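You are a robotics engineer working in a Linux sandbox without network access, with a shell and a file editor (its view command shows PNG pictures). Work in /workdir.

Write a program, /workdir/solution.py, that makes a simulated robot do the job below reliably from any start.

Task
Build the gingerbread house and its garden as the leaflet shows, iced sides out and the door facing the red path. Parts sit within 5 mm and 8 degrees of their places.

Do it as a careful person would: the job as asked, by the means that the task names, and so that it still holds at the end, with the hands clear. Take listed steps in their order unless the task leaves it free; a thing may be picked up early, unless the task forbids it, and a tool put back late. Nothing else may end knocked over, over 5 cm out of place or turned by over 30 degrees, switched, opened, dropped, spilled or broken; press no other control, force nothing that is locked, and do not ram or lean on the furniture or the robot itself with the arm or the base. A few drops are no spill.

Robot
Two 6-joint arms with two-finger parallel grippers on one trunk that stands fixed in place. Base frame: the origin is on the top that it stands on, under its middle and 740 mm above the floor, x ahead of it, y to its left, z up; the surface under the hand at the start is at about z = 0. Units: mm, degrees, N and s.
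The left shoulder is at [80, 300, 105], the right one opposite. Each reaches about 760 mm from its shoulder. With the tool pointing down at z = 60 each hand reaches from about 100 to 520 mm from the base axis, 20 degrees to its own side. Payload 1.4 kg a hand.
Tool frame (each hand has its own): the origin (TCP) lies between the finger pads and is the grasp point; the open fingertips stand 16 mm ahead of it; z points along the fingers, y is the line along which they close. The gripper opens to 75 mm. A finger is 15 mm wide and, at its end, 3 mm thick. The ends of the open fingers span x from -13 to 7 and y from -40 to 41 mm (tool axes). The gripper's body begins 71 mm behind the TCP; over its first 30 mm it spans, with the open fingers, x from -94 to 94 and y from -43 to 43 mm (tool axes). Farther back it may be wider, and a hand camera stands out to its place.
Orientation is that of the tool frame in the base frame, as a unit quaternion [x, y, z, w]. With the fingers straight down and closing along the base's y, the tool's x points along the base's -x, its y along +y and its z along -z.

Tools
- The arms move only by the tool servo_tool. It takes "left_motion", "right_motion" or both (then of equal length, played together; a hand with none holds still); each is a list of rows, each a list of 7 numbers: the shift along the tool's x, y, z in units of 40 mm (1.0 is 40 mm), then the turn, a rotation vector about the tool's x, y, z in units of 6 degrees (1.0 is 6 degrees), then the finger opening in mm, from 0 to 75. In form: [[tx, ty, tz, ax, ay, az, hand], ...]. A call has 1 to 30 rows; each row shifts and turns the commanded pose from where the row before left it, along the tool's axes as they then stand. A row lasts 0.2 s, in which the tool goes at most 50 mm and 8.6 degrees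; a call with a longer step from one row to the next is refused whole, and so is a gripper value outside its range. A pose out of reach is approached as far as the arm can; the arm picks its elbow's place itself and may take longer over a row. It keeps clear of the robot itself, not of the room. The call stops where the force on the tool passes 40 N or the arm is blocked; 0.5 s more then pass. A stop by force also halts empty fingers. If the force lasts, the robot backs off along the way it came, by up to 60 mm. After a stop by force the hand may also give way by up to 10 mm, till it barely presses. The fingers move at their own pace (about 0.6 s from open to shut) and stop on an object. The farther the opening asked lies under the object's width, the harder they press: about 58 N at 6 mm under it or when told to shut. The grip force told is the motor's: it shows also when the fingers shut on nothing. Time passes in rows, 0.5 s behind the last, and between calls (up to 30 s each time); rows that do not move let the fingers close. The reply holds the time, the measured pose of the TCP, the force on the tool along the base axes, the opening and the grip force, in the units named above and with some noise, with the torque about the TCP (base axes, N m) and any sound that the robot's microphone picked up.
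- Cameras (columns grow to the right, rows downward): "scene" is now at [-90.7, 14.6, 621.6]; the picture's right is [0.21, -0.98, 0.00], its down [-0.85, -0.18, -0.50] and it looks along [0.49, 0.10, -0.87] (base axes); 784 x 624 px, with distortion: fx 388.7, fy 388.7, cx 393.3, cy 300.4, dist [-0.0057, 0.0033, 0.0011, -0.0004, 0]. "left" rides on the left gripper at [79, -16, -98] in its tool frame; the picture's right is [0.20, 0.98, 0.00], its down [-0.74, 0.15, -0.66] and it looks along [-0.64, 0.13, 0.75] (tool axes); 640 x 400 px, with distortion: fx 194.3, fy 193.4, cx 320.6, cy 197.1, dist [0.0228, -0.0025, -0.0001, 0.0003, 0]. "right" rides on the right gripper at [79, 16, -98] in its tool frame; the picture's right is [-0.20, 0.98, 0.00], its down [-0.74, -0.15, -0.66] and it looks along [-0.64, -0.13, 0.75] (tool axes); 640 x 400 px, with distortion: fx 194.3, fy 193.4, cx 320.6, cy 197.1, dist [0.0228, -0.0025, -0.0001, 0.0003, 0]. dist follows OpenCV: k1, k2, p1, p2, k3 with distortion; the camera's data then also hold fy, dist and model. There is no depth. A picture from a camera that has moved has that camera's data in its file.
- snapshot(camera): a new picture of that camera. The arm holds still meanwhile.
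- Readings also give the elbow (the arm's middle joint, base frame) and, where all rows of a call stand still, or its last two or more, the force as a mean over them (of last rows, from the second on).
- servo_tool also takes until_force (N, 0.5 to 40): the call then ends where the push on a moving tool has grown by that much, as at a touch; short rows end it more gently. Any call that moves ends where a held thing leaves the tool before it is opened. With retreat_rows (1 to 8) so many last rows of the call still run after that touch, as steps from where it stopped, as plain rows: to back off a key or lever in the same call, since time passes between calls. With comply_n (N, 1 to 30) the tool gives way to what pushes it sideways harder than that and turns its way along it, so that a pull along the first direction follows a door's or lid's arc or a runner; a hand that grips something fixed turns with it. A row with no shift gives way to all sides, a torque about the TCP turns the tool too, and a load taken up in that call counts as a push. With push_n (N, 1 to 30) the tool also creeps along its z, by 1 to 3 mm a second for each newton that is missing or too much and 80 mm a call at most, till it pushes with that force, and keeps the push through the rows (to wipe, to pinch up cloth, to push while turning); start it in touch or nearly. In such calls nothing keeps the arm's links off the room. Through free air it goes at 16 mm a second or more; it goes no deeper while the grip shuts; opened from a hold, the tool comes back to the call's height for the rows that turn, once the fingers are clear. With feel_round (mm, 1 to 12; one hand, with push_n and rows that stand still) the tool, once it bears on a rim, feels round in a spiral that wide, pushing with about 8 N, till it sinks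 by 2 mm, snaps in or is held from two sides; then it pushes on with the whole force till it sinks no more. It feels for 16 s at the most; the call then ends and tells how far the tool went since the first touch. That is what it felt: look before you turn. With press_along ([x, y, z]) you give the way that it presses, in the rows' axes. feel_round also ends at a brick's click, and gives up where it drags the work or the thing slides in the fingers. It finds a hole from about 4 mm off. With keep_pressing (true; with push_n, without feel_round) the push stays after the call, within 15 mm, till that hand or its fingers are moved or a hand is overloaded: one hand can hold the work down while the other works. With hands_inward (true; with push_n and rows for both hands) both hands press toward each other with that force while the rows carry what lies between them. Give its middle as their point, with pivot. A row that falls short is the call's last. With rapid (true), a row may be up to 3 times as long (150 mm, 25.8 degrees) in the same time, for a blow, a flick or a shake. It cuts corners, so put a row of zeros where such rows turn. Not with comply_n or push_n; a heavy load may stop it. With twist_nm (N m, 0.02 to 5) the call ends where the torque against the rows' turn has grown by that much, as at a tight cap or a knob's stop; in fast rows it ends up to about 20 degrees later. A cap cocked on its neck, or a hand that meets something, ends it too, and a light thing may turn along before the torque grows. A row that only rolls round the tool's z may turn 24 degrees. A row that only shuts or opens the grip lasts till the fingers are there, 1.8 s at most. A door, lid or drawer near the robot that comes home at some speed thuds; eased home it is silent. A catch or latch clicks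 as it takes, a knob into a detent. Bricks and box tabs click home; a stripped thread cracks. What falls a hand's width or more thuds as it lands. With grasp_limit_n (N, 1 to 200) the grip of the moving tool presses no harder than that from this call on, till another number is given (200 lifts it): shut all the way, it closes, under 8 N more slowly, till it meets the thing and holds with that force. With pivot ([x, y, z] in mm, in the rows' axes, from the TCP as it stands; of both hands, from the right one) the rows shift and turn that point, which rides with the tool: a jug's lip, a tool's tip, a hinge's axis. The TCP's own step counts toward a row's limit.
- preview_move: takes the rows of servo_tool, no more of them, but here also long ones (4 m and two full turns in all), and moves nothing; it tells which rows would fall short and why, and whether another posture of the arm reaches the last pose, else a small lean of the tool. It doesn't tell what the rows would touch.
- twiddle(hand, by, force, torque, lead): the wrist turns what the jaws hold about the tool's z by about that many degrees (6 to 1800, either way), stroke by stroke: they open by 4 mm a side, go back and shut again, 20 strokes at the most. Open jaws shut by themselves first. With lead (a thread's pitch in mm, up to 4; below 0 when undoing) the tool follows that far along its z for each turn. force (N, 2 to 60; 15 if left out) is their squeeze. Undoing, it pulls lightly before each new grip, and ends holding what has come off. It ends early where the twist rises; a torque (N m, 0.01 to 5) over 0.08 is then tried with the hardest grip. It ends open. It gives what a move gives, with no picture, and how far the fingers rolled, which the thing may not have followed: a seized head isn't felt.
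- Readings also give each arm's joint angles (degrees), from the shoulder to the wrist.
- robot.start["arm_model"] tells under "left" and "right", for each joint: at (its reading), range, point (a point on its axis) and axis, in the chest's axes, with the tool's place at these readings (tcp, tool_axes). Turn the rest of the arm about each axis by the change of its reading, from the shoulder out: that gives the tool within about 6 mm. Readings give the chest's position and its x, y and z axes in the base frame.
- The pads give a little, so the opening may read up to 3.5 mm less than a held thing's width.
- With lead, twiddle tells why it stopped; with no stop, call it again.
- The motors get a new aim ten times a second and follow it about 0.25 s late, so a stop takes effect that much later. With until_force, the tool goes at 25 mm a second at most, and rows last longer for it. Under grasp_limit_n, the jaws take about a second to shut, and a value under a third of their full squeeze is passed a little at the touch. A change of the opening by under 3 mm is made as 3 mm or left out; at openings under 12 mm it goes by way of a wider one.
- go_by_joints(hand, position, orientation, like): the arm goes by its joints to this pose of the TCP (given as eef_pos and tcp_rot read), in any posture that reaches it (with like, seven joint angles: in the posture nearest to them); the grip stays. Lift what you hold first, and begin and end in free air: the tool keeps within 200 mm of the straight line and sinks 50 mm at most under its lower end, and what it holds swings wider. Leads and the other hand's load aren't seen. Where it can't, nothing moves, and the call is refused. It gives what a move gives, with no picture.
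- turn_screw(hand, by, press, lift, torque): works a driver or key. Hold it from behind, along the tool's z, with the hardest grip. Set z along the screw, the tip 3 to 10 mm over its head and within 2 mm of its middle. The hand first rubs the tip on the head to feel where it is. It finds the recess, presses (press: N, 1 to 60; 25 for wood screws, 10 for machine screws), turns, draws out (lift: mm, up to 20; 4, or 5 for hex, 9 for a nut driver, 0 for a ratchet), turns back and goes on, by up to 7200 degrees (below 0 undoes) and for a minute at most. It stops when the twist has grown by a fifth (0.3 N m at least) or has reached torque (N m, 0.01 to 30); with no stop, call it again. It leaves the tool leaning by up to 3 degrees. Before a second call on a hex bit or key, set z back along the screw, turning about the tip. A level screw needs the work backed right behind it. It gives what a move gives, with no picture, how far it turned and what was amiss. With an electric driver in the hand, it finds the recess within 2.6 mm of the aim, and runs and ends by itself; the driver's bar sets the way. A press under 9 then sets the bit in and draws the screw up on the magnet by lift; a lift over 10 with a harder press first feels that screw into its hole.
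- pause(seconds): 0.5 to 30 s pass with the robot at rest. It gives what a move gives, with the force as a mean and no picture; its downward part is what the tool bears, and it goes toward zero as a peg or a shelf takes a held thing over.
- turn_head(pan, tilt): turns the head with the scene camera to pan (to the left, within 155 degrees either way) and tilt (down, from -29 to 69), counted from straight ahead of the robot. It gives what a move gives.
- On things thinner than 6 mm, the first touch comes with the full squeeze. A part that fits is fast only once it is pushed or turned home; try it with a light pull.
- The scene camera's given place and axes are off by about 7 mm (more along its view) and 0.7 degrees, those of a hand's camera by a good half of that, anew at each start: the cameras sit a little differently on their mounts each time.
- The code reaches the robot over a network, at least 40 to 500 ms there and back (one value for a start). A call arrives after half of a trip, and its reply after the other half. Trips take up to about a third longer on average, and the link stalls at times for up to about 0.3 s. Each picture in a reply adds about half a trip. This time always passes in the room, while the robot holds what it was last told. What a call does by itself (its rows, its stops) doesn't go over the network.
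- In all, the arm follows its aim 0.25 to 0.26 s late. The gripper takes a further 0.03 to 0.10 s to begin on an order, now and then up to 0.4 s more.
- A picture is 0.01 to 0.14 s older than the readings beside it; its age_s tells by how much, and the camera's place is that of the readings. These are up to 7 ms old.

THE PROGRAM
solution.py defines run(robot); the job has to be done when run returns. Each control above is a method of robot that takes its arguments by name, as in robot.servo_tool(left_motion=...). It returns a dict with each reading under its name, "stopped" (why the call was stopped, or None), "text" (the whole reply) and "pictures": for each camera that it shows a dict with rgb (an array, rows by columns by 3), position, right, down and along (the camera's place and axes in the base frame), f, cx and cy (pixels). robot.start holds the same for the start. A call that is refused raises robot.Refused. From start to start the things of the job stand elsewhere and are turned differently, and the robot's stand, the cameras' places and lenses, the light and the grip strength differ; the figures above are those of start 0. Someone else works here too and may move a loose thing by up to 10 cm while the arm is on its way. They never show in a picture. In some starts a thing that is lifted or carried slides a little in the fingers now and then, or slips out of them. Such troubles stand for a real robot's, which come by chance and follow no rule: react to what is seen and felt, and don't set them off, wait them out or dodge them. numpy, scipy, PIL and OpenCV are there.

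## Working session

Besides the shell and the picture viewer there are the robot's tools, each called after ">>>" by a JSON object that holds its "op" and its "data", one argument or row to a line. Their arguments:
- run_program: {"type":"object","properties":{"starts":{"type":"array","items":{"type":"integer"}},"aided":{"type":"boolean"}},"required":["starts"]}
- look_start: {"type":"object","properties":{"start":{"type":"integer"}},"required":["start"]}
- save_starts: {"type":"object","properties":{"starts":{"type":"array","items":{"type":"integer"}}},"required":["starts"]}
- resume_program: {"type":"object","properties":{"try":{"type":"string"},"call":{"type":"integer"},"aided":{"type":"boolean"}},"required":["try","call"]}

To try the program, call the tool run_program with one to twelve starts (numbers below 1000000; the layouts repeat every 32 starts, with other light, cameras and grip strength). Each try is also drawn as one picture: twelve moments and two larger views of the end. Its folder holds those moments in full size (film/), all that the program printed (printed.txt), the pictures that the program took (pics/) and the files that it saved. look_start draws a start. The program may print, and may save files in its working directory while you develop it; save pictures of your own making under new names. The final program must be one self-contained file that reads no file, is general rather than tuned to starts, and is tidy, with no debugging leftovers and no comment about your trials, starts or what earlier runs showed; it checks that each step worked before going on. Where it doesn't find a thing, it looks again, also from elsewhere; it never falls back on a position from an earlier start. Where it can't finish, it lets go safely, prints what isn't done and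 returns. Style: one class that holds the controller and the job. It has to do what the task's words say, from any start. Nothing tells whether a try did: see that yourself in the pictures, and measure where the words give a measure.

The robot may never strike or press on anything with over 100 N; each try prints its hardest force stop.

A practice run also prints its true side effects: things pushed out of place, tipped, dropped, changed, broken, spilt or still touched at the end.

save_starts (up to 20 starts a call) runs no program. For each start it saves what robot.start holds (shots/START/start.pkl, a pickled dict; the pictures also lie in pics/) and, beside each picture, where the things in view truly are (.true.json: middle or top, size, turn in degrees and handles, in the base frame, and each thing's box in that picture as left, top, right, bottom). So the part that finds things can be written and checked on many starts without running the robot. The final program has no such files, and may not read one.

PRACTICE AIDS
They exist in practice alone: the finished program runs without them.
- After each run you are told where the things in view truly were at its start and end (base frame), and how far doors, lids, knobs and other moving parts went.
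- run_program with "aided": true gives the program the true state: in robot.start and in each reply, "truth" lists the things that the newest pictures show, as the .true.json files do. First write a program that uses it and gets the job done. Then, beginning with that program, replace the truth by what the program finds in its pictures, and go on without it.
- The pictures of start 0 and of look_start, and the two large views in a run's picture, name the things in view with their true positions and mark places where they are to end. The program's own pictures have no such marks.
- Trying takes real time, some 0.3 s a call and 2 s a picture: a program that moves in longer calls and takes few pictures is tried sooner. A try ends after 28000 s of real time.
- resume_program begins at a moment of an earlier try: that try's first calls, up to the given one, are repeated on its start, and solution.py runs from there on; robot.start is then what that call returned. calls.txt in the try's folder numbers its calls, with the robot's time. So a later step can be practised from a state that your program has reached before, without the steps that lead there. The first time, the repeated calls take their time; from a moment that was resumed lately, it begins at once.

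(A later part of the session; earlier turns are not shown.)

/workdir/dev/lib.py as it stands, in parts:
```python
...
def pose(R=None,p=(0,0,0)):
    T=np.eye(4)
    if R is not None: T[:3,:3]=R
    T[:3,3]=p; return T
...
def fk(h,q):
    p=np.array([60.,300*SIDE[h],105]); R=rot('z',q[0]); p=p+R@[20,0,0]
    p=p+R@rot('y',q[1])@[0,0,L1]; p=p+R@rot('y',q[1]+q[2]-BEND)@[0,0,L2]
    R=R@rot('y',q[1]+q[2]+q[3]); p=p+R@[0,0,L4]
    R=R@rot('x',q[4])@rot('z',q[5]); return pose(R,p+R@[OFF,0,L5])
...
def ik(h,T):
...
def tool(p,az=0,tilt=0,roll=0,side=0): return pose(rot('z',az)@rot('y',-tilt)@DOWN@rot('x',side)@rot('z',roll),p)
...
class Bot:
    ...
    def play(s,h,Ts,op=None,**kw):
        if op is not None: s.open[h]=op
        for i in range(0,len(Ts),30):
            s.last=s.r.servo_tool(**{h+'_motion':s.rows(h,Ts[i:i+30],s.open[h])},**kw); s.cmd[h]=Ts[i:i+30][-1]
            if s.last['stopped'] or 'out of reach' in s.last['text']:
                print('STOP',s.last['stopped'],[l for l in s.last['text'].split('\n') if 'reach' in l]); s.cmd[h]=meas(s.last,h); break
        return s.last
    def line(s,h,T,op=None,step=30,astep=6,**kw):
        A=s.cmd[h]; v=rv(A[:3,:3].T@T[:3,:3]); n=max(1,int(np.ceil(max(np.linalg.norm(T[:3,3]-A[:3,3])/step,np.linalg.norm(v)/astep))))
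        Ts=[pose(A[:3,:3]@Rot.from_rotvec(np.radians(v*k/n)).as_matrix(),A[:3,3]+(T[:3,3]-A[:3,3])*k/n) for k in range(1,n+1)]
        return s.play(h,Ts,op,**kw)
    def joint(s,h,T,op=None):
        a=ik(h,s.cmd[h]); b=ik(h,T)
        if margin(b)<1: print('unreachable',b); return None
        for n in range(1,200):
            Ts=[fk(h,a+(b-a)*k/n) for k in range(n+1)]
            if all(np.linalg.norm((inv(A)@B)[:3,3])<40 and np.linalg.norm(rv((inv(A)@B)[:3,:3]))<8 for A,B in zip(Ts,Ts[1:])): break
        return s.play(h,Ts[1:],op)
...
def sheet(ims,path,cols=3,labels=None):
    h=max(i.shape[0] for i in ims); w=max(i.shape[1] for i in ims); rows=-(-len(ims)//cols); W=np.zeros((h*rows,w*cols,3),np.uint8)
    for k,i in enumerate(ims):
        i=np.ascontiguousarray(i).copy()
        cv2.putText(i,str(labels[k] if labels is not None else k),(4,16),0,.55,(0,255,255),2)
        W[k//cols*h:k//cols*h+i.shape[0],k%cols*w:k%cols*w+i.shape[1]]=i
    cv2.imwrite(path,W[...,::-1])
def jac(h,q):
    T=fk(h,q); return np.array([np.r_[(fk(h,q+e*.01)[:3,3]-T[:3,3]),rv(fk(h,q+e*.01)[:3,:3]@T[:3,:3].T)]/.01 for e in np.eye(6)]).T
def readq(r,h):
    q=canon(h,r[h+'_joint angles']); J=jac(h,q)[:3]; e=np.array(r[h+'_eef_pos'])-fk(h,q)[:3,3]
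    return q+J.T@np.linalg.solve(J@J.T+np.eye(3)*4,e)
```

>>> {"op": "run_program", "data": {
  "starts": [2]
}}

```text
start 2: the program ran to its end; ended at 166 s after 123 calls; force stops 0; side effects: none; picture: runs/007_start2/film.png
truly, at the start (base frame, mm): snow board middle [327.0, -120.0, 9.0], turned -92.0 degrees; front gable middle [426.0, 266.0, 68.0], turned -2.0 degrees; side wall middle [421.0, 140.0, 40.0], turned -2.0 degrees; roof panel middle [161.0, 89.0, 25.0], turned 31.0 degrees; lower tree half middle [457.0, -339.0, 39.0], turned 0.0 degrees; upper tree half middle [457.0, -467.0, 45.0], turned 0.0 degrees; garden fence middle [381.0, -339.0, 27.0], turned 0.0 degrees; back gable middle [424.0, 204.0, 68.0], turned -2.0 degrees; side wall middle [419.0, 76.0, 40.0], turned -2.0 degrees; roof panel middle [234.0, 312.0, 28.0], turned 178.0 degrees; lower tree half middle [457.0, -403.0, 39.0], turned 0.0 degrees; upper tree half middle [457.0, -531.0, 45.0], turned 0.0 degrees; garden fence middle [381.0, -403.0, 27.0], turned 0.0 degrees; gingerbread man middle [381.0, -467.0, 37.0], turned 0.0 degrees; candy stick middle [235.0, -435.0, 26.0], turned -90.0 degrees; red lollipop middle [490.0, -634.0, 8.0], turned 140.0 degrees
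truly, at the end (base frame, mm): snow board middle [327.0, -120.0, 9.0], turned -92.0 degrees; front gable middle [426.0, 266.0, 68.0], turned -2.0 degrees; side wall middle [421.0, 140.0, 40.0], turned -2.0 degrees; roof panel middle [161.0, 89.0, 25.0], turned 31.0 degrees; lower tree half middle [457.0, -339.0, 39.0], turned 0.0 degrees; upper tree half middle [457.0, -467.0, 45.0], turned 0.0 degrees; garden fence middle [381.0, -339.0, 27.0], turned 0.0 degrees; back gable middle [424.0, 204.0, 68.0], turned -2.0 degrees; side wall middle [419.0, 76.0, 40.0], turned -2.0 degrees; roof panel middle [234.0, 312.0, 28.0], turned 178.0 degrees; lower tree half middle [457.0, -403.0, 39.0], turned 0.0 degrees; upper tree half middle [457.0, -531.0, 45.0], turned 0.0 degrees; garden fence middle [381.0, -403.0, 27.0], turned 0.0 degrees; gingerbread man middle [381.0, -467.0, 37.0], turned 0.0 degrees; candy stick middle [235.0, -435.0, 26.0], turned -90.0 degrees; yellow gumdrop middle [185.0, -167.0, 15.0], turned 126.0 degrees
.39] later [ 0.01  0.31  0.04 -0.02 -0.    0.  ] mm [-1.76 -0.45 -0.21]
6 e [-0.01  0.66 -0.86  0.14  0.02 -0.33] res [-0.25 -0.3   0.05  0.27 -0.1  -0.17] later [-0.01 -0.   -0.01 -0.01  0.    0.  ] mm [ 0.01 -2.18  1.55]
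7 e [ 0.3   0.09 -0.   -0.08  0.12  0.22] res [-0.07  0.03 -0.1   0.07 -0.13 -0.12] later [ 0.    0.03 -0.02  0.01 -0.   -0.  ] mm [ 0.22 -0.05  0.11]
8 e [-0.13  0.46 -0.4  -0.12  0.05 -0.06] res [-0.2  -0.14  0.    0.11 -0.04 -0.24] later [-0.01 -0.02  0.03 -0.06  0.   -0.01] mm [ 0.6  -1.54  0.86]
9 e [ 1.51  1.12  2.71 -3.48  0.63  1.45] res [-0.02 -0.13 -0.07  0.33  0.07  0.26] later [ 0.07  0.01  0.07 -0.05  0.01 -0.01] mm [-0.9  -0.3   0.48]
10 e [-1.22 -1.4  -1.97  2.95 -0.61 -1.32] res [ 0.15  0.42  0.35 -0.07 -0.   -0.08] later [-0.01 -0.03 -0.02 -0.    0.   -0.  ] mm [-1.84  0.01 -4.89]
11 e [-0.26 -0.46 -0.54  0.32 -0.05 -0.02] res [ 0.14  0.46  0.03 -0.02  0.06  0.02] later [-0.02 -0.05  0.01 -0.02 -0.03  0.01] mm [-0.62  0.63 -3.26]
12 e [ 0.08 -0.32 -0.25  0.2   0.06  0.15] res [ 0.19  0.09  0.19 -0.15  0.05  0.24] later [-0.    0.01 -0.02 -0.02  0.    0.  ] mm [-0.84  1.14 -1.43]
13 e [-0.69 -0.13  1.21 -1.28 -0.28 -0.7 ] res [-0.01  0.03 -0.06  0.01 -0.42 -0.01] later [-0.1   0.    0.04 -0.06 -0.   -0.09] mm [-0.04  0.42 -0.06]
14 e [-0.78  2.45 -3.13  0.53  0.01 -0.72] res [-0.13 -0.33  0.54 -0.34  0.1  -0.08] later [-0.01 -0.01 -0.   -0.    0.01 -0.  ] mm [-0.03 -1.81 -0.08]
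15 e [ 1.43 -2.16  1.52  1.04  0.49  1.26] res [ 0.03  0.13  0.65 -0.45  0.02  0.24] later [ 0.03 -0.12  0.02  0.03 -0.01 -0.  ] mm [-1.33 -0.32 -3.28]
16 e [-0.05  0.03 -0.5   0.22 -0.   -0.23] res [-0.18  0.06  0.03  0.16  0.02 -0.27] later [ 0.01 -0.01 -0.01 -0.   -0.    0.  ] mm [ 0.14 -1.71 -0.86]
17 e [ 0.01 -0.17 -0.18  0.08 -0.09  0.12] res [ 0.11  0.13 -0.08  0.09 -0.02 -0.02] later [-0.01 -0.01 -0.01 -0.    0.    0.  ] mm [-0.51  0.72 -0.47]
18 e [-0.88  0.41  1.27 -1.94 -0.34 -0.69] res [ 0.12 -0.22  0.4  -0.1  -0.08  0.08] later [-0.02  0.01  0.02  0.01  0.01 -0.  ] mm [-1.84 -0.   -0.71]
19 e [ 2.73  3.73 -5.22  1.97  1.36  2.51] res [-0.15 -0.42  0.51 -0.08 -0.25  0.09] later [-0.   -0.01 -0.01 -0.01 -0.1   0.  ] mm [-1.23 -1.17  0.6 ]
20 e [-1.69 -3.55  3.27 -0.08 -0.48 -1.78] res [-0.08  0.3   0.04  0.06 -0.03 -0.12] later [-0.01 -0.03  0.05 -0.03  0.    0.  ] mm [-0.15 -0.9  -2.64]
21 e [ 0.04 -0.4  -0.1   0.1   0.    0.07] res [ 0.06  0.28 -0.16  0.55 -0.    0.02] later [ 0.   -0.01 -0.02 -0.01 -0.    0.  ] mm [-1.39 -0.45 -1.84]
```

```bash
cd /workdir/dev && python3 - <<'E'
from lib import *
np.set_printoptions(precision=2,suppress=True,linewidth=190)
D=pickle.load(open('../runs/007_start2/fric.pkl','rb'))
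for k,(q,qt,qc,q1,q2,F,M) in enumerate(D[:34]):
    J=jac('right',q2); tau=J[:3].T@np.array(F)/1000*57.296+J[3:].T@np.array(M)
    print('%2d'%k,'moved',q2-q,'cmd-q',qc-q2,'tau',tau)
E
grep -E '^[0-9]+ [0-9.]+ [0-9.]+$' ../runs/007_start2/printed.txt
```

```text
 0 moved [ 0.32 -0.62  0.65 -0.63  0.19  0.71] cmd-q [ 0.33 -0.3  -0.18 -0.02  0.65  0.27] tau [-0.15 -0.38 -1.23 -0.9  -0.    0.06]
 1 moved [ 0.14  0.02 -0.06  0.42  0.13 -0.01] cmd-q [ 0.37  0.6  -0.95  0.39  0.55 -0.09] tau [-0.13  0.35  0.91  0.61  0.04 -0.06]
 2 moved [-0.28  0.07 -0.63 -0.    0.29 -0.4 ] cmd-q [ 0.01  0.65 -0.47 -0.07  0.24 -0.16] tau [ 0.14  0.21  0.66  0.49 -0.08 -0.03]
 3 moved [ 0.22  0.43 -0.81  0.87 -0.41  0.4 ] cmd-q [ 0.17  0.41 -0.21 -0.12 -0.19  0.19] tau [-0.06  0.1   0.35  0.3   0.07 -0.01]
 4 moved [ 0.17 -1.27  3.74 -2.39  0.31 -0.  ] cmd-q [ 0.28 -0.72  0.25 -0.26  0.36  0.26] tau [-0.21 -0.27 -1.21 -0.92  0.05  0.05]
 5 moved [-0.31  0.49 -2.61  1.2  -0.2  -0.2 ] cmd-q [-0.26  1.11 -0.81  0.64 -0.3  -0.48] tau [ 0.14  0.37  1.33  0.97 -0.05 -0.03]
 6 moved [0.22 0.6  0.1  0.4  0.19 0.  ] cmd-q [0.15 0.29 0.57 0.18 0.33 0.12] tau [-0.08 -0.45 -0.48 -0.14  0.02 -0.01]
 7 moved [ 0.16 -0.04 -0.85  0.78 -0.18  0.4 ] cmd-q [ 0.08 -0.58 -0.32 -0.26 -0.28  0.24] tau [-0.28  0.37  0.31  0.03  0.16 -0.03]
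 8 moved [-0.38 -2.16  3.65 -1.78  0.19 -0.5 ] cmd-q [-0.47 -0.6   0.54 -0.47  0.29 -0.59] tau [ 0.21 -0.36 -1.26 -0.91 -0.13  0.1 ]
 9 moved [ 0.65  1.4  -2.6   1.2  -0.08  0.79] cmd-q [ 0.16  0.74 -0.75  0.29 -0.14  0.22] tau [-0.2   0.53  1.37  0.92  0.15 -0.14]
10 moved [-0.63  0.36 -0.32 -0.59 -0.13 -0.99] cmd-q [-0.37  1.01 -0.86 -0.18 -0.21 -0.26] tau [ 0.21  0.13  0.67  0.57 -0.1   0.01]
11 moved [-0.21  0.46 -0.64  0.61  0.11  0.3 ] cmd-q [-0.13  0.9  -0.88  0.34  0.42  0.4 ] tau [ 0.28  0.49  1.29  0.9  -0.15 -0.07]
12 moved [ 0.16 -0.53  1.59 -0.89 -0.08 -0.61] cmd-q [ 0.18 -0.43 -0.17  0.01 -0.07 -0.05] tau [-0.04 -0.19 -1.19 -0.96  0.02  0.13]
13 moved [-0.86  0.09 -0.24 -0.13 -0.02  0.11] cmd-q [ 0.11  0.66 -0.66 -0.38  0.27  0.43] tau [ 0.21  0.5   1.32  0.95 -0.07 -0.06]
14 moved [-0.23 -0.12  0.57  0.09 -0.09 -0.6 ] cmd-q [-0.14 -0.96  0.5   0.37 -0.36 -0.36] tau [ 0.23 -0.22 -1.15 -0.98 -0.08  0.1 ]
15 moved [ 0.89  0.11 -1.26  0.43  0.3   0.9 ] cmd-q [ 0.56  0.93 -0.76  0.49  0.31  0.65] tau [-0.23  0.42  1.3   0.92  0.12 -0.11]
16 moved [ 0.3   0.83 -1.01  0.67 -0.2   0.3 ] cmd-q [ 0.34  0.28 -0.11  0.01 -0.29  0.43] tau [-0.15  0.51  1.31  0.87  0.14 -0.13]
17 moved [ 0.12 -0.11  0.61 -0.48  0.19  0.  ] cmd-q [ 0.29 -1.02  1.03 -0.61  0.35  0.5 ] tau [-0.16 -0.36 -1.1  -0.78  0.05  0.03]
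18 moved [-0.89 -0.11 -0.63  0.78 -0.5  -1.1 ] cmd-q [-0.19 -0.73 -0.52  0.17 -0.09 -0.09] tau [ 0.26  0.63  0.54  0.03 -0.11  0.05]
19 moved [-0.85 -1.41  3.02 -1.97  0.22 -0.91] cmd-q [-0.09 -0.37  0.3  -0.33  0.39  0.08] tau [ 0.26 -0.44 -1.3  -0.89 -0.17  0.14]
20 moved [ 1.52  0.81 -2.31  1.38  0.19  1.8 ] cmd-q [ 0.36  0.92 -0.42  0.08  0.42  0.56] tau [-0.24  0.47  1.39  0.98  0.14 -0.14]
21 moved [ 0.21  0.02  1.01 -0.8  -0.    0.2 ] cmd-q [ 0.25  0.71  0.08 -0.04  0.32  0.45] tau [-0.07 -0.1   0.26  0.31  0.03 -0.04]
22 moved [ 0.29 -0.98  1.11 -1.    0.2   0.4 ] cmd-q [ 0.27 -0.83  0.3  -0.03  0.61  0.45] tau [-0.17 -0.31 -1.19 -0.86  0.04  0.06]
23 moved [ 0.08  0.04 -0.59  0.59  0.01  0.1 ] cmd-q [ 0.29 -0.71 -0.57  0.33  0.65  0.45] tau [-0.27  0.78  0.89  0.39  0.08 -0.11]
24 moved [ 0.   -0.41  0.96 -0.63 -0.    0.11] cmd-q [ 0.33 -0.56 -0.1   0.18  0.67  0.22] tau [-0.19 -0.23 -1.13 -0.83  0.07  0.11]
25 moved [-0.44  0.12  0.01 -0.86 -0.02 -0.8 ] cmd-q [-0.34  0.97 -0.91  0.02  0.38 -0.21] tau [ 0.21  0.24  1.1   0.88 -0.11 -0.09]
26 moved [-0.08 -0.96 -1.13  2.26  0.03  0.4 ] cmd-q [-0.25 -0.51 -0.48  0.59  0.43  0.31] tau [ 0.39  0.08 -0.62 -0.62 -0.12  0.05]
27 moved [ 0.41  0.49  1.08 -1.08  0.16  0.5 ] cmd-q [ 0.22  0.92  0.09 -0.33  0.4   0.07] tau [-0.18 -0.36 -0.07  0.13  0.08  0.  ]
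28 moved [-0.26  0.35 -0.82  0.41 -0.08 -0.5 ] cmd-q [ 0.15  0.88 -0.64  0.14  0.38 -0.29] tau [-0.06  0.44  1.31  0.9   0.03 -0.11]
29 moved [ 0.24  0.15 -0.13  0.   -0.01  0.1 ] cmd-q [ 0.37  0.51  0.04 -0.49  0.54  0.58] tau [-0.15 -0.01  0.29  0.31  0.04 -0.07]
30 moved [-0.33  0.3  -0.37 -0.07  0.01 -0.31] cmd-q [-0.1   0.73 -0.63 -0.45  0.44 -0.21] tau [ 0.15  0.51  1.41  1.03 -0.06 -0.14]
31 moved [ 1.57  1.    2.71 -3.19  0.71  1.7 ] cmd-q [ 0.24  0.69  0.6  -0.7   0.33  0.21] tau [-0.17 -0.68 -0.56 -0.14  0.07 -0.05]
32 moved [-1.08 -1.   -1.63  2.88 -0.61 -1.4 ] cmd-q [-0.45 -0.97 -0.94  0.48 -0.41 -0.38] tau [ 0.22  0.8   0.52  0.05 -0.08  0.04]
33 moved [-0.14 -0.05 -0.5   0.28 -0.02  0.01] cmd-q [-0.42 -0.98 -0.64  0.45 -0.44 -0.36] tau [ 0.21  0.76  0.43 -0.01 -0.07  0.06]
75 75.1 0.0
60 60.0 0.1
45 44.9 0.1
30 29.9 0.1
15 15.1 0.1
0 0.0 41.3
75 75.1 0.0
```

```bash
cd /workdir && cat > solution.py <<'E'
import sys; sys.path.insert(0,'/workdir/dev')
from lib import *
np.set_printoptions(precision=2,suppress=True,linewidth=170)
def run(robot):
    b=Bot(robot); h='right'
    b.line('right',tool([170,-540,190],-58,25)); b.joint('right',tool([300,-330,200],0,30))
    base=tool([400,-130,90],20,15); b.joint(h,base); q0=ik(h,base); D=[]
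    def go(qc,tag,n=1):
        b.play(h,[fk(h,qc)]*n); D.append((tag,qc.copy(),readq(b.last,h),b.last[h+'_force'],b.last[h+'_wrist_torque'],b.last['t']))
    for js in ([0,1,4],[2,5],[3]):
        qc=q0.copy()
        for s in [1]*22+[-1]*32+[1]*10:
            qc[js]+=s*.1; go(qc,tuple(js))
    pickle.dump(D,open('fric.pkl','wb'))
E
```

```text
(no output)
```

>>> {"op": "run_program", "data": {
  "starts": [2],
  "aided": true
}}

```text
start 2: the program ran to its end; ended at 200 s after 195 calls; force stops 0; side effects: none; picture: runs/008_start2/film.png
truly, at the start (base frame, mm): snow board middle [327.0, -120.0, 9.0], turned -92.0 degrees; front gable middle [426.0, 266.0, 68.0], turned -2.0 degrees; side wall middle [421.0, 140.0, 40.0], turned -2.0 degrees; roof panel middle [161.0, 89.0, 25.0], turned 31.0 degrees; lower tree half middle [457.0, -339.0, 39.0], turned 0.0 degrees; upper tree half middle [457.0, -467.0, 45.0], turned 0.0 degrees; garden fence middle [381.0, -339.0, 27.0], turned 0.0 degrees; back gable middle [424.0, 204.0, 68.0], turned -2.0 degrees; side wall middle [419.0, 76.0, 40.0], turned -2.0 degrees; roof panel middle [234.0, 312.0, 28.0], turned 178.0 degrees; lower tree half middle [457.0, -403.0, 39.0], turned 0.0 degrees; upper tree half middle [457.0, -531.0, 45.0], turned 0.0 degrees; garden fence middle [381.0, -403.0, 27.0], turned 0.0 degrees; gingerbread man middle [381.0, -467.0, 37.0], turned 0.0 degrees; candy stick middle [235.0, -435.0, 26.0], turned -90.0 degrees; red lollipop middle [490.0, -634.0, 8.0], turned 140.0 degrees
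truly, at the end (base frame, mm): snow board middle [327.0, -120.0, 9.0], turned -92.0 degrees; front gable middle [426.0, 266.0, 68.0], turned -2.0 degrees; side wall middle [421.0, 140.0, 40.0], turned -2.0 degrees; roof panel middle [161.0, 89.0, 25.0], turned 31.0 degrees; lower tree half middle [457.0, -339.0, 39.0], turned 0.0 degrees; garden fence middle [381.0, -339.0, 27.0], turned 0.0 degrees; back gable middle [424.0, 204.0, 68.0], turned -2.0 degrees; side wall middle [419.0, 76.0, 40.0], turned -2.0 degrees; roof panel middle [234.0, 312.0, 28.0], turned 178.0 degrees; lower tree half middle [457.0, -403.0, 39.0], turned 0.0 degrees; candy stick middle [235.0, -435.0, 26.0], turned -90.0 degrees; orange lollipop middle [638.0, -536.0, 8.0], turned 64.0 degrees; yellow gumdrop middle [185.0, -167.0, 15.0], turned 126.0 degrees; gingerbread house left board middle [338.0, 175.0, 8.0], turned -92.0 degrees; gingerbread house leaflet middle [600.0, -140.0, 133.0], turned -90.0 degrees; gingerbread house right board middle [345.0, -435.0, 12.0], turned -90.0 degrees
```

```bash
cd /workdir/dev && cat >> lib.py <<'E'
def plot(series,w=600,h=300,title=''):
    im=np.full((h,w,3),255,np.uint8); al=np.vstack([np.c_[x,y] for x,y in series]); lo=al.min(0); hi=al.max(0)+1e-9
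    for k,(x,y) in enumerate(series):
        P=np.c_[10+(np.array(x)-lo[0])/(hi[0]-lo[0])*(w-20),h-10-(np.array(y)-lo[1])/(hi[1]-lo[1])*(h-40)].astype(np.int32); c=[(255,0,0),(0,0,255),(0,150,0),(150,0,150),(0,0,0)][k%5]
        cv2.polylines(im,[P],False,c,1,cv2.LINE_AA); [cv2.circle(im,tuple(map(int,p)),2,c,-1) for p in P]
    cv2.putText(im,'%s y %.2f..%.2f'%(title,lo[1],hi[1]),(40,16),0,.5,(0,0,0),1); return im
E
python3 - <<'E'
from lib import *
D=pickle.load(open('../runs/008_start2/fric.pkl','rb')); ims=[]
for j in range(6):
    d=[x for x in D if j in x[0]]; n=np.arange(len(d))
    ims.append(plot([(n,[x[1][j] for x in d]),(n,[x[2][j] for x in d])],title='j%d'%j))
sheet(ims,'../pics/m1.png',2)
E
```

```text
(no output)
```

View /workdir/pics/m1.png

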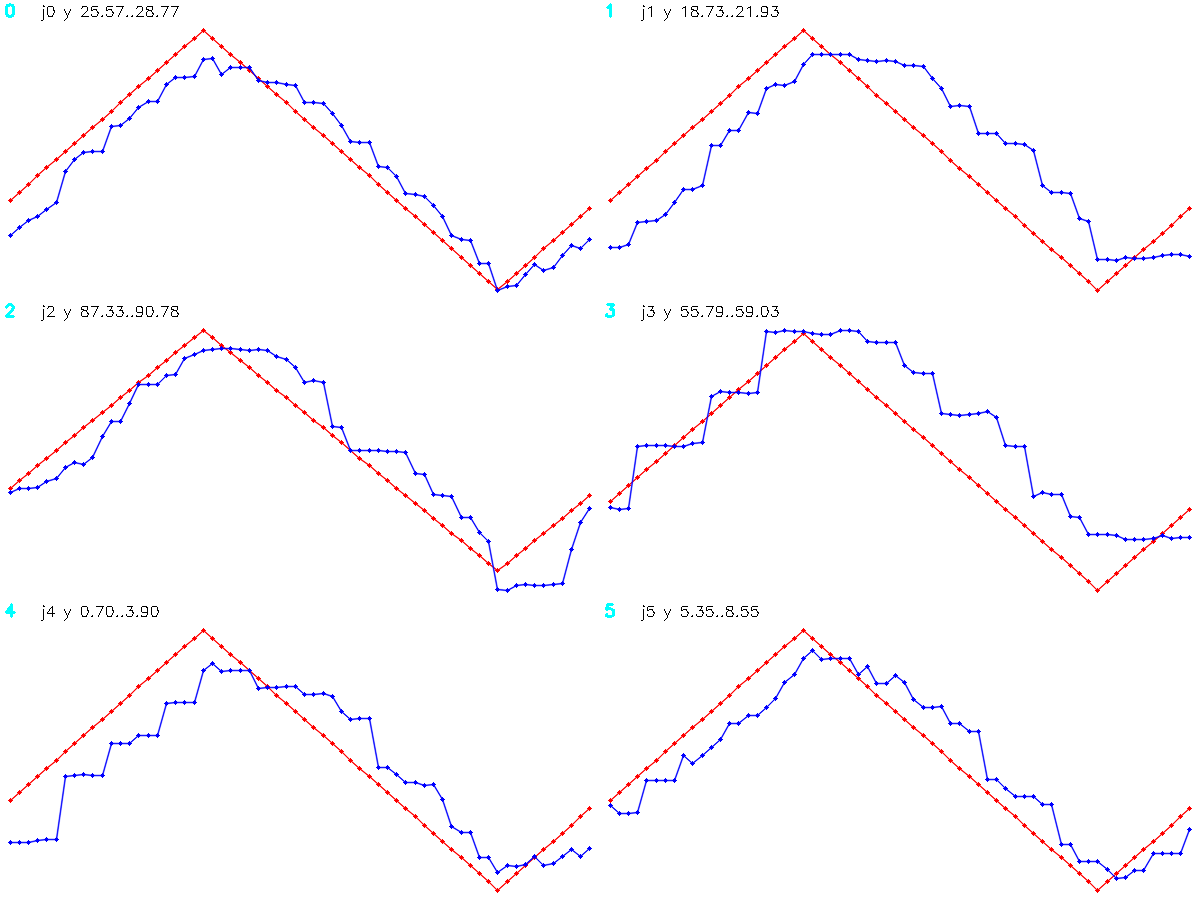

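```bash
cd /workdir/dev && python3 - <<'E'
from lib import *
np.set_printoptions(precision=2,suppress=True,linewidth=190)
D=pickle.load(open('../runs/008_start2/fric.pkl','rb')); ims=[]
n=np.arange(len(D))
for j in range(6):
    tau=[ (jac('right',x[2])[:3].T@np.array(x[3])/1000*57.296+jac('right',x[2])[3:].T@np.array(x[4]))[j] for x in D]
    e=np.array([x[1][j]-x[2][j] for x in D]); print(j,np.polyfit(e,tau,1),np.corrcoef(e,tau)[0,1])
    ims.append(plot([(n,e),(n,np.r_[0,np.diff([x[2][j] for x in D])])],w=900,h=200,title='j%d cmd-q (red), step (blue)'%j))
sheet(ims,'../pics/m1.png',2)
E
```

```text
0 [-0.57  0.02] -0.4952034593170156
1 [0.07 0.04] 0.07036080288650445
2 [-1.46  0.28] -0.5011084217792596
3 [-0.41  0.05] -0.19165028725239472
4 [ 0.13 -0.02] 0.42383099320924
5 [-0.08 -0.01] -0.37722057816736254
```

View /workdir/pics/m1.png

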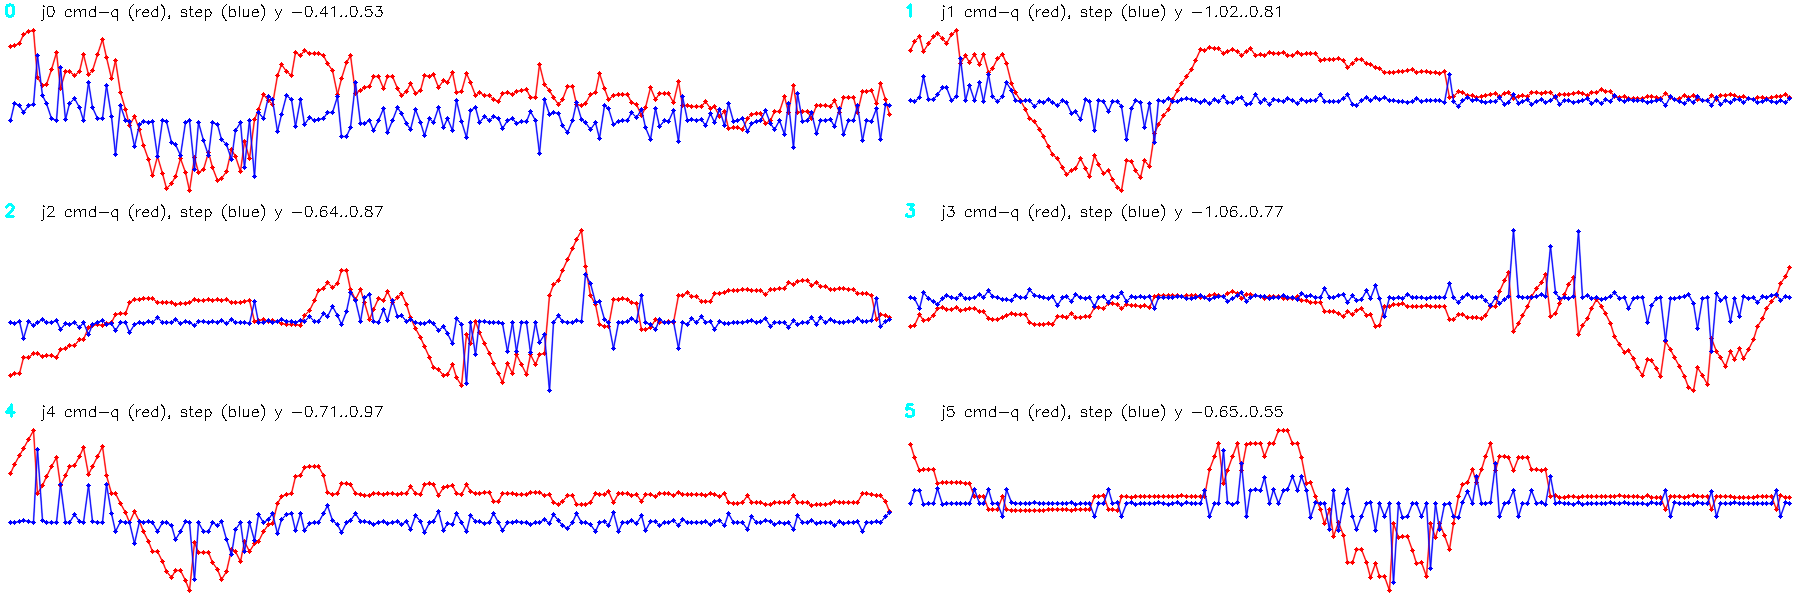

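```bash
cd /workdir && cat > solution.py <<'E'
import sys; sys.path.insert(0,'/workdir/dev')
from lib import *
np.set_printoptions(precision=2,suppress=True,linewidth=170)
def run(robot):
    b=Bot(robot); h='right'; rng=np.random.default_rng(1)
    b.line('right',tool([170,-540,190],-58,25)); b.joint('right',tool([300,-330,200],0,30))
    base=tool([400,-130,100],20,20); b.joint(h,base); D={}
    w=np.array([.45,1,-1,.9,.8,-.6])
    alt=lambda a,n,rep=1:[a*(1-k/n)*(-1)**k for k in range(n) for _ in range(rep)]+[0]
    V={'plain':[0,0],'d1.5x10':alt(1.5,10),'d2.5x14':alt(2.5,14),'d2x28':alt(2,28),'d1.4x10x2':alt(1.4,10,2),'ramp':list(np.linspace(3,0,8))[:1]*2+list(np.linspace(3,0,8)),'rampfast':[3,3,3,1.5,0],'rampslow':[2.5,2.5]+list(np.linspace(2.5,0,20))}
    for k in range(14):
        for name,seq in V.items():
            qt=ik(h,pose(base[:3,:3],base[:3,3]+rng.normal(size=3)*1.5))
            b.play(h,[fk(h,qt+w*s) for s in seq]); q=readq(b.last,h)
            D.setdefault(name,[]).append(np.r_[q-qt,fk(h,q)[:3,3]-fk(h,qt)[:3,3]])
    for name,d in D.items(): print('%10s'%name,'mean',np.mean(d,0),'std',np.std(d,0))
E
```

```text
(no output)
```

>>> {"op": "run_program", "data": {
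  "starts": [2],
  "aided": true
}}

```text
start 2: the program ran to its end; ended at 419 s after 115 calls; force stops 0; side effects: none; picture: runs/009_start2/film.png
truly, at the start (base frame, mm): snow board middle [327.0, -120.0, 9.0], turned -92.0 degrees; front gable middle [426.0, 266.0, 68.0], turned -2.0 degrees; side wall middle [421.0, 140.0, 40.0], turned -2.0 degrees; roof panel middle [161.0, 89.0, 25.0], turned 31.0 degrees; lower tree half middle [457.0, -339.0, 39.0], turned 0.0 degrees; upper tree half middle [457.0, -467.0, 45.0], turned 0.0 degrees; garden fence middle [381.0, -339.0, 27.0], turned 0.0 degrees; back gable middle [424.0, 204.0, 68.0], turned -2.0 degrees; side wall middle [419.0, 76.0, 40.0], turned -2.0 degrees; roof panel middle [234.0, 312.0, 28.0], turned 178.0 degrees; lower tree half middle [457.0, -403.0, 39.0], turned 0.0 degrees; upper tree half middle [457.0, -531.0, 45.0], turned 0.0 degrees; garden fence middle [381.0, -403.0, 27.0], turned 0.0 degrees; gingerbread man middle [381.0, -467.0, 37.0], turned 0.0 degrees; candy stick middle [235.0, -435.0, 26.0], turned -90.0 degrees; red lollipop middle [490.0, -634.0, 8.0], turned 140.0 degrees
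truly, at the end (base frame, mm): snow board middle [327.0, -120.0, 9.0], turned -92.0 degrees; front gable middle [426.0, 266.0, 68.0], turned -2.0 degrees; side wall middle [421.0, 140.0, 40.0], turned -2.0 degrees; roof panel middle [161.0, 89.0, 25.0], turned 31.0 degrees; lower tree half middle [457.0, -339.0, 39.0], turned 0.0 degrees; garden fence middle [381.0, -339.0, 27.0], turned 0.0 degrees; back gable middle [424.0, 204.0, 68.0], turned -2.0 degrees; side wall middle [419.0, 76.0, 40.0], turned -2.0 degrees; roof panel middle [234.0, 312.0, 28.0], turned 178.0 degrees; lower tree half middle [457.0, -403.0, 39.0], turned 0.0 degrees; garden fence middle [381.0, -403.0, 27.0], turned 0.0 degrees; candy stick middle [235.0, -435.0, 26.0], turned -90.0 degrees; orange lollipop middle [638.0, -536.0, 8.0], turned 64.0 degrees; yellow gumdrop middle [185.0, -167.0, 15.0], turned 126.0 degrees; purple gumdrop middle [305.0, -403.0, 31.0], turned 0.0 degrees; gingerbread house left board middle [338.0, 175.0, 8.0], turned -92.0 degrees
     plain mean [ 0.75  0.04  1.46 -1.28  0.12  0.11 -3.34  3.55 -6.76] std [0.44 0.42 1.08 1.09 0.32 0.24 1.66 2.63 3.51]
   d1.5x10 mean [ 0.62 -0.35  1.82 -1.6  -0.3   0.34 -3.79  3.89 -5.92] std [0.34 0.38 1.21 1.2  0.16 0.21 1.75 2.32 3.18]
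   d2.5x14 mean [ 0.57 -0.48  1.8  -1.56 -0.32  0.32 -3.73  3.62 -5.07] std [0.39 0.33 1.15 1.15 0.11 0.21 1.78 2.49 3.05]
     d2x28 mean [ 0.57 -0.52  1.85 -1.6  -0.37  0.3  -3.79  3.74 -5.03] std [0.35 0.4  1.27 1.16 0.15 0.23 2.12 2.15 3.13]
 d1.4x10x2 mean [ 0.55 -0.56  1.84 -1.63 -0.34  0.29 -3.57  3.64 -4.67] std [0.35 0.38 1.19 1.17 0.19 0.21 1.92 2.35 3.07]
      ramp mean [ 0.85  0.21  1.24 -1.06  0.24 -0.   -3.43  3.81 -6.91] std [0.32 0.47 1.35 1.24 0.21 0.26 2.1  2.04 3.14]
  rampfast mean [ 0.9   0.36  1.12 -0.94  0.13 -0.01 -3.72  4.35 -7.29] std [0.36 0.45 1.27 1.14 0.17 0.31 2.24 2.14 3.16]
  rampslow mean [ 0.95  0.11  1.58 -1.43  0.18  0.06 -3.8   4.57 -7.73] std [0.33 0.41 1.24 1.13 0.24 0.22 2.1  2.03 3.1 ]
```

```bash
cd /workdir && cat > solution.py <<'E'
import sys; sys.path.insert(0,'/workdir/dev')
from lib import *
np.set_printoptions(precision=2,suppress=True,linewidth=170)
def run(robot):
    b=Bot(robot); h='right'; rng=np.random.default_rng(1)
    b.line('right',tool([170,-540,190],-58,25)); b.joint('right',tool([300,-330,200],0,30))
    base=tool([400,-130,100],20,20); b.joint(h,base); D=[]
    w=np.array([.45,1,-1,.9,.8,-.6]); qt=ik(h,base)
    alt=lambda a,n,rep=1:[a*(1-k/n)*(-1)**k for k in range(n) for _ in range(rep)]+[0]
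    for name,seq in (('d2x12',alt(2,12)),('zeros',[0]*12),('d2x28',alt(2,28)),('ramp',[3,3]+list(np.linspace(3,0,8))),('d2x12',alt(2,12))):
        for k in range(12):
            b.play(h,[fk(h,qt+w*s) for s in seq]); q=readq(b.last,h)
            print(name,q-qt,fk(h,q)[:3,3]-fk(h,qt)[:3,3],b.last[h+'_force'])
E
```

```text
(no output)
```

>>> {"op": "run_program", "data": {
  "starts": [2],
  "aided": true
}}

```text
start 2: the program ran to its end; ended at 241 s after 63 calls; force stops 0; side effects: none; picture: runs/010_start2/film.png
truly, at the start (base frame, mm): snow board middle [327.0, -120.0, 9.0], turned -92.0 degrees; front gable middle [426.0, 266.0, 68.0], turned -2.0 degrees; side wall middle [421.0, 140.0, 40.0], turned -2.0 degrees; roof panel middle [161.0, 89.0, 25.0], turned 31.0 degrees; lower tree half middle [457.0, -339.0, 39.0], turned 0.0 degrees; upper tree half middle [457.0, -467.0, 45.0], turned 0.0 degrees; garden fence middle [381.0, -339.0, 27.0], turned 0.0 degrees; back gable middle [424.0, 204.0, 68.0], turned -2.0 degrees; side wall middle [419.0, 76.0, 40.0], turned -2.0 degrees; roof panel middle [234.0, 312.0, 28.0], turned 178.0 degrees; lower tree half middle [457.0, -403.0, 39.0], turned 0.0 degrees; upper tree half middle [457.0, -531.0, 45.0], turned 0.0 degrees; garden fence middle [381.0, -403.0, 27.0], turned 0.0 degrees; gingerbread man middle [381.0, -467.0, 37.0], turned 0.0 degrees; candy stick middle [235.0, -435.0, 26.0], turned -90.0 degrees; red lollipop middle [490.0, -634.0, 8.0], turned 140.0 degrees
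truly, at the end (base frame, mm): snow board middle [327.0, -120.0, 9.0], turned -92.0 degrees; front gable middle [426.0, 266.0, 68.0], turned -2.0 degrees; side wall middle [421.0, 140.0, 40.0], turned -2.0 degrees; roof panel middle [161.0, 89.0, 25.0], turned 31.0 degrees; lower tree half middle [457.0, -339.0, 39.0], turned 0.0 degrees; garden fence middle [381.0, -339.0, 27.0], turned 0.0 degrees; back gable middle [424.0, 204.0, 68.0], turned -2.0 degrees; side wall middle [419.0, 76.0, 40.0], turned -2.0 degrees; roof panel middle [234.0, 312.0, 28.0], turned 178.0 degrees; lower tree half middle [457.0, -403.0, 39.0], turned 0.0 degrees; garden fence middle [381.0, -403.0, 27.0], turned 0.0 degrees; candy stick middle [235.0, -435.0, 26.0], turned -90.0 degrees; orange lollipop middle [638.0, -536.0, 8.0], turned 64.0 degrees; yellow gumdrop middle [185.0, -167.0, 15.0], turned 126.0 degrees; purple gumdrop middle [305.0, -403.0, 31.0], turned 0.0 degrees; gingerbread house left board middle [338.0, 175.0, 8.0], turned -92.0 degrees
28 [-0.05  0.03 -0.3   0.6  -0.13 -0.03] [-1.09 -0.49  0.88] [-1.4, -0.5, -1.6]
d2x28 [-0.12  0.05 -0.37  0.71 -0.25 -0.23] [-1.07 -0.8   1.09] [-0.1, -0.1, -0.5]
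d2x28 [-0.16  0.04 -0.42  0.58 -0.13 -0.24] [-0.11 -1.    1.48] [-0.6, -0.9, -1.2]
d2x28 [-0.05 -0.01 -0.6   0.76 -0.13 -0.23] [-0.43 -0.31  2.61] [0.2, -0.7, 0.4]
d2x28 [-0.19 -0.02 -0.41  0.56 -0.36 -0.13] [-0.31 -0.54  1.81] [0.5, -0.1, -0.2]
d2x28 [-0.25  0.05 -0.5   0.78 -0.13 -0.13] [-0.31 -1.7   1.69] [0.9, 0.0, 0.5]
d2x28 [-0.22  0.16 -0.57  0.91 -0.25 -0.13] [-0.77 -1.31  1.29] [-0.5, -0.4, -0.7]
ramp [ 0.25  0.7  -0.85  1.2   0.27 -0.43] [-1.4  -0.09 -0.88] [3.8, 2.2, 2.1]
ramp [ 0.29  0.97 -1.28  1.5   0.25 -0.43] [-0.98  0.49 -0.6 ] [5.3, 4.9, 2.0]
ramp [ 0.13  0.73 -1.19  1.51  0.07 -0.44] [-1.09 -0.18  0.48] [4.2, 4.3, 2.1]
ramp [ 0.12  0.94 -1.11  1.49  0.28 -0.54] [-1.01 -0.98 -1.22] [5.8, 2.7, 0.3]
ramp [ 0.3   0.95 -1.37  1.61  0.35 -0.53] [-0.87  0.19 -0.11] [2.5, 2.3, 0.8]
ramp [ 0.21  1.01 -1.46  1.65  0.04 -0.33] [-0.83  0.7  -0.04] [3.8, 2.2, 1.3]
ramp [ 0.28  1.06 -1.58  1.89  0.25 -0.43] [-1.19  0.29  0.1 ] [3.2, 1.8, 1.6]
ramp [ 0.28  1.06 -1.61  1.97  0.35 -0.53] [-1.21 -0.12  0.2 ] [3.3, 1.2, 1.2]
ramp [ 0.14  0.96 -1.58  2.   -0.03 -0.54] [-1.5  -0.09  0.69] [4.8, 3.1, 0.8]
ramp [ 0.18  1.06 -1.7   2.08  0.15 -0.33] [-1.3  -0.11  0.59] [3.3, 2.0, 0.8]
ramp [ 0.35  0.95 -1.39  1.8   0.17 -0.14] [-1.99  0.91 -0.11] [3.0, 2.7, 1.6]
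ramp [ 0.22  0.88 -1.4   1.87 -0.12 -0.34] [-2.13  0.61  0.31] [4.1, 2.7, 1.2]
d2x12 [-0.13  0.46 -1.17  1.61 -0.64 -0.03] [-1.78  0.2   1.99] [-0.7, -0.1, -1.2]
d2x12 [-0.15  0.39 -1.07  1.39 -0.63 -0.03] [-1.31  0.3   2.02] [0.4, 0.4, -0.4]
d2x12 [-0.05  0.29 -1.01  1.46 -0.63  0.07] [-2.13  0.69  2.31] [1.5, 0.5, 0.6]
d2x12 [-0.06  0.31 -0.98  1.47 -0.53 -0.04] [-2.12  0.2   2.03] [-0.6, 0.2, 0.3]
d2x12 [-0.06  0.36 -1.09  1.59 -0.63 -0.04] [-2.21  0.41  2.2 ] [1.0, -0.6, 0.9]
d2x12 [-0.04  0.19 -0.97  1.59 -0.54 -0.03] [-2.7   0.1   2.62] [-0.3, -0.5, 0.1]
d2x12 [-0.03  0.24 -1.03  1.66 -0.54 -0.03] [-2.72  0.18  2.59] [-0.3, -0.8, -0.5]
d2x12 [-0.04  0.2  -1.07  1.79 -0.54 -0.03] [-3.01 -0.1   2.92] [0.1, -0.4, -0.3]
d2x12 [-0.14  0.36 -1.18  1.7  -0.54 -0.03] [-1.89 -0.3   2.6 ] [0.4, -0.4, -0.9]
d2x12 [-0.06  0.2  -1.1   1.66 -0.63 -0.13] [-2.43  0.29  3.22] [0.8, 0.7, 0.4]
d2x12 [-0.05  0.06 -0.82  1.66 -0.53 -0.13] [-3.43 -0.51  2.69] [-0.7, -1.1, -1.2]
d2x12 [-0.22  0.28 -1.28  1.79 -0.74 -0.03] [-1.9  -0.21  3.51] [-0.9, 0.8, -0.3]
```

```bash
cd /workdir; cat $(ls -d runs/* | tail -1)/printed.txt
```

```text
d2x12 [-0.06 -0.09 -0.    0.21 -0.13  0.06] [-0.78 -0.38  0.46] [0.4, -1.0, -0.6]
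d2x12 [-0.05  0.08 -0.28  0.29 -0.23 -0.03] [-0.11  0.3   0.71] [0.4, 0.3, -1.0]
d2x12 [ 0.   -0.01 -0.06  0.19 -0.11 -0.04] [-0.62  0.03  0.22] [-0.9, -0.6, -0.2]
d2x12 [-0.05 -0.02 -0.02  0.25 -0.13 -0.13] [-0.84 -0.51  0.01] [-1.4, -0.8, -0.1]
d2x12 [-0.01 -0.09  0.09  0.21 -0.25 -0.03] [-1.47 -0.01 -0.04] [-0.2, 0.0, -0.3]
d2x12 [-0.02 -0.05  0.12  0.21 -0.15 -0.03] [-1.38 -0.4  -0.41] [-0.7, -0.4, -0.4]
d2x12 [ 0.05  0.08 -0.21  0.35 -0.03 -0.03] [-0.64  0.09  0.31] [1.1, 1.2, 0.2]
d2x12 [-0.02 -0.17  0.13  0.13 -0.05 -0.13] [-0.96 -0.6   0.28] [-1.8, -0.8, -1.6]
d2x12 [-0.07  0.07 -0.11  0.27 -0.12 -0.04] [-0.53 -0.4  -0.1 ] [0.4, 0.5, -0.4]
d2x12 [-0.07 -0.22  0.12  0.39 -0.13  0.06] [-1.91 -0.99  0.51] [-0.2, 0.3, 0.2]
d2x12 [-0.14 -0.23 -0.    0.38 -0.24 -0.23] [-1.21 -1.11  1.2 ] [-2.9, -0.8, -1.4]
d2x12 [-0.02  0.   -0.09  0.43 -0.15 -0.03] [-1.36 -0.39  0.16] [0.0, 0.3, -0.2]
zeros [-0.02 -0.01 -0.1   0.43 -0.15 -0.03] [-1.35 -0.39  0.25] [0.1, -0.2, -0.2]
zeros [-0.01 -0.05 -0.08  0.41 -0.15 -0.03] [-1.38 -0.31  0.39] [0.8, 0.1, -1.1]
zeros [-0.02 -0.02 -0.13  0.44 -0.15 -0.03] [-1.25 -0.3   0.51] [0.2, -0.1, 0.3]
zeros [-0.02 -0.02 -0.13  0.44 -0.15 -0.03] [-1.25 -0.3   0.51] [0.2, -0.3, -0.2]
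zeros [-0.01 -0.03 -0.14  0.44 -0.15 -0.03] [-1.25 -0.2   0.6 ] [-0.3, -0.1, -0.5]
zeros [-0.01 -0.04 -0.14  0.44 -0.15 -0.03] [-1.25 -0.2   0.69] [-0.3, -0.3, -0.5]
zeros [ 0.01 -0.04 -0.15  0.43 -0.12 -0.04] [-1.18 -0.16  0.7 ] [-0.1, -0.2, -0.3]
zeros [ 0.02 -0.03 -0.16  0.41 -0.12 -0.04] [-1.09 -0.07  0.7 ] [-0.3, 0.7, -0.7]
zeros [ 0.02 -0.03 -0.16  0.41 -0.12 -0.04] [-1.09 -0.07  0.7 ] [0.8, -0.3, 0.3]
zeros [ 0.02 -0.04 -0.16  0.42 -0.12 -0.04] [-1.09 -0.07  0.8 ] [0.2, -0.5, -0.3]
zeros [ 0.03 -0.04 -0.17  0.41 -0.12 -0.04] [-1.09  0.02  0.8 ] [0.0, -0.2, -0.2]
zeros [ 0.03 -0.05 -0.17  0.41 -0.12 -0.04] [-1.09  0.03  0.89] [0.1, -0.6, -0.4]
d2x28 [-0.14 -0.13 -0.29  0.59 -0.14 -0.03] [-0.8 -1.   1.9] [-0.4, 0.1, -0.6]
d2x28 [-0.11 -0.13 -0.16  0.51 -0.15 -0.13] [-1.07 -1.01  1.3 ] [-1.7, -1.2, -1.3]
d2x28 [-0.15  0.01 -0.39  0.56 -0.13 -0.13] [-0.23 -0.91  1.53] [-0.2, -0.2, 0.5]
d2x28 [-0.11 -0.11 -0.19  0.57 -0.15 -0.23] [-1.21 -1.13  1.22] [-0.8, -1.3, -2.0]
d2x28 [-0.06 -0.11 -0.34  0.71 -0.23 -0.14] [-1.39 -0.48  1.92] [-1.9, -1.5, -0.5]
d2x28 [-0.05  0.03 -0.3   0.6  -0.13 -0.03] [-1.09 -0.49  0.88] [-1.4, -0.5, -1.6]
d2x28 [-0.12  0.05 -0.37  0.71 -0.25 -0.23] [-1.07 -0.8   1.09] [-0.1, -0.1, -0.5]
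d2x28 [-0.16  0.04 -0.42  0.58 -0.13 -0.24] [-0.11 -1.    1.48] [-0.6, -0.9, -1.2]
d2x28 [-0.05 -0.01 -0.6   0.76 -0.13 -0.23] [-0.43 -0.31  2.61] [0.2, -0.7, 0.4]
d2x28 [-0.19 -0.02 -0.41  0.56 -0.36 -0.13] [-0.31 -0.54  1.81] [0.5, -0.1, -0.2]
d2x28 [-0.25  0.05 -0.5   0.78 -0.13 -0.13] [-0.31 -1.7   1.69] [0.9, 0.0, 0.5]
d2x28 [-0.22  0.16 -0.57  0.91 -0.25 -0.13] [-0.77 -1.31  1.29] [-0.5, -0.4, -0.7]
ramp [ 0.25  0.7  -0.85  1.2   0.27 -0.43] [-1.4  -0.09 -0.88] [3.8, 2.2, 2.1]
ramp [ 0.29  0.97 -1.28  1.5   0.25 -0.43] [-0.98  0.49 -0.6 ] [5.3, 4.9, 2.0]
ramp [ 0.13  0.73 -1.19  1.51  0.07 -0.44] [-1.09 -0.18  0.48] [4.2, 4.3, 2.1]
ramp [ 0.12  0.94 -1.11  1.49  0.28 -0.54] [-1.01 -0.98 -1.22] [5.8, 2.7, 0.3]
ramp [ 0.3   0.95 -1.37  1.61  0.35 -0.53] [-0.87  0.19 -0.11] [2.5, 2.3, 0.8]
ramp [ 0.21  1.01 -1.46  1.65  0.04 -0.33] [-0.83  0.7  -0.04] [3.8, 2.2, 1.3]
ramp [ 0.28  1.06 -1.58  1.89  0.25 -0.43] [-1.19  0.29  0.1 ] [3.2, 1.8, 1.6]
ramp [ 0.28  1.06 -1.61  1.97  0.35 -0.53] [-1.21 -0.12  0.2 ] [3.3, 1.2, 1.2]
ramp [ 0.14  0.96 -1.58  2.   -0.03 -0.54] [-1.5  -0.09  0.69] [4.8, 3.1, 0.8]
ramp [ 0.18  1.06 -1.7   2.08  0.15 -0.33] [-1.3  -0.11  0.59] [3.3, 2.0, 0.8]
ramp [ 0.35  0.95 -1.39  1.8   0.17 -0.14] [-1.99  0.91 -0.11] [3.0, 2.7, 1.6]
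ramp [ 0.22  0.88 -1.4   1.87 -0.12 -0.34] [-2.13  0.61  0.31] [4.1, 2.7, 1.2]
d2x12 [-0.13  0.46 -1.17  1.61 -0.64 -0.03] [-1.78  0.2   1.99] [-0.7, -0.1, -1.2]
d2x12 [-0.15  0.39 -1.07  1.39 -0.63 -0.03] [-1.31  0.3   2.02] [0.4, 0.4, -0.4]
d2x12 [-0.05  0.29 -1.01  1.46 -0.63  0.07] [-2.13  0.69  2.31] [1.5, 0.5, 0.6]
d2x12 [-0.06  0.31 -0.98  1.47 -0.53 -0.04] [-2.12  0.2   2.03] [-0.6, 0.2, 0.3]
d2x12 [-0.06  0.36 -1.09  1.59 -0.63 -0.04] [-2.21  0.41  2.2 ] [1.0, -0.6, 0.9]
d2x12 [-0.04  0.19 -0.97  1.59 -0.54 -0.03] [-2.7   0.1   2.62] [-0.3, -0.5, 0.1]
d2x12 [-0.03  0.24 -1.03  1.66 -0.54 -0.03] [-2.72  0.18  2.59] [-0.3, -0.8, -0.5]
d2x12 [-0.04  0.2  -1.07  1.79 -0.54 -0.03] [-3.01 -0.1   2.92] [0.1, -0.4, -0.3]
d2x12 [-0.14  0.36 -1.18  1.7  -0.54 -0.03] [-1.89 -0.3   2.6 ] [0.4, -0.4, -0.9]
d2x12 [-0.06  0.2  -1.1   1.66 -0.63 -0.13] [-2.43  0.29  3.22] [0.8, 0.7, 0.4]
d2x12 [-0.05  0.06 -0.82  1.66 -0.53 -0.13] [-3.43 -0.51  2.69] [-0.7, -1.1, -1.2]
d2x12 [-0.22  0.28 -1.28  1.79 -0.74 -0.03] [-1.9  -0.21  3.51] [-0.9, 0.8, -0.3]
```

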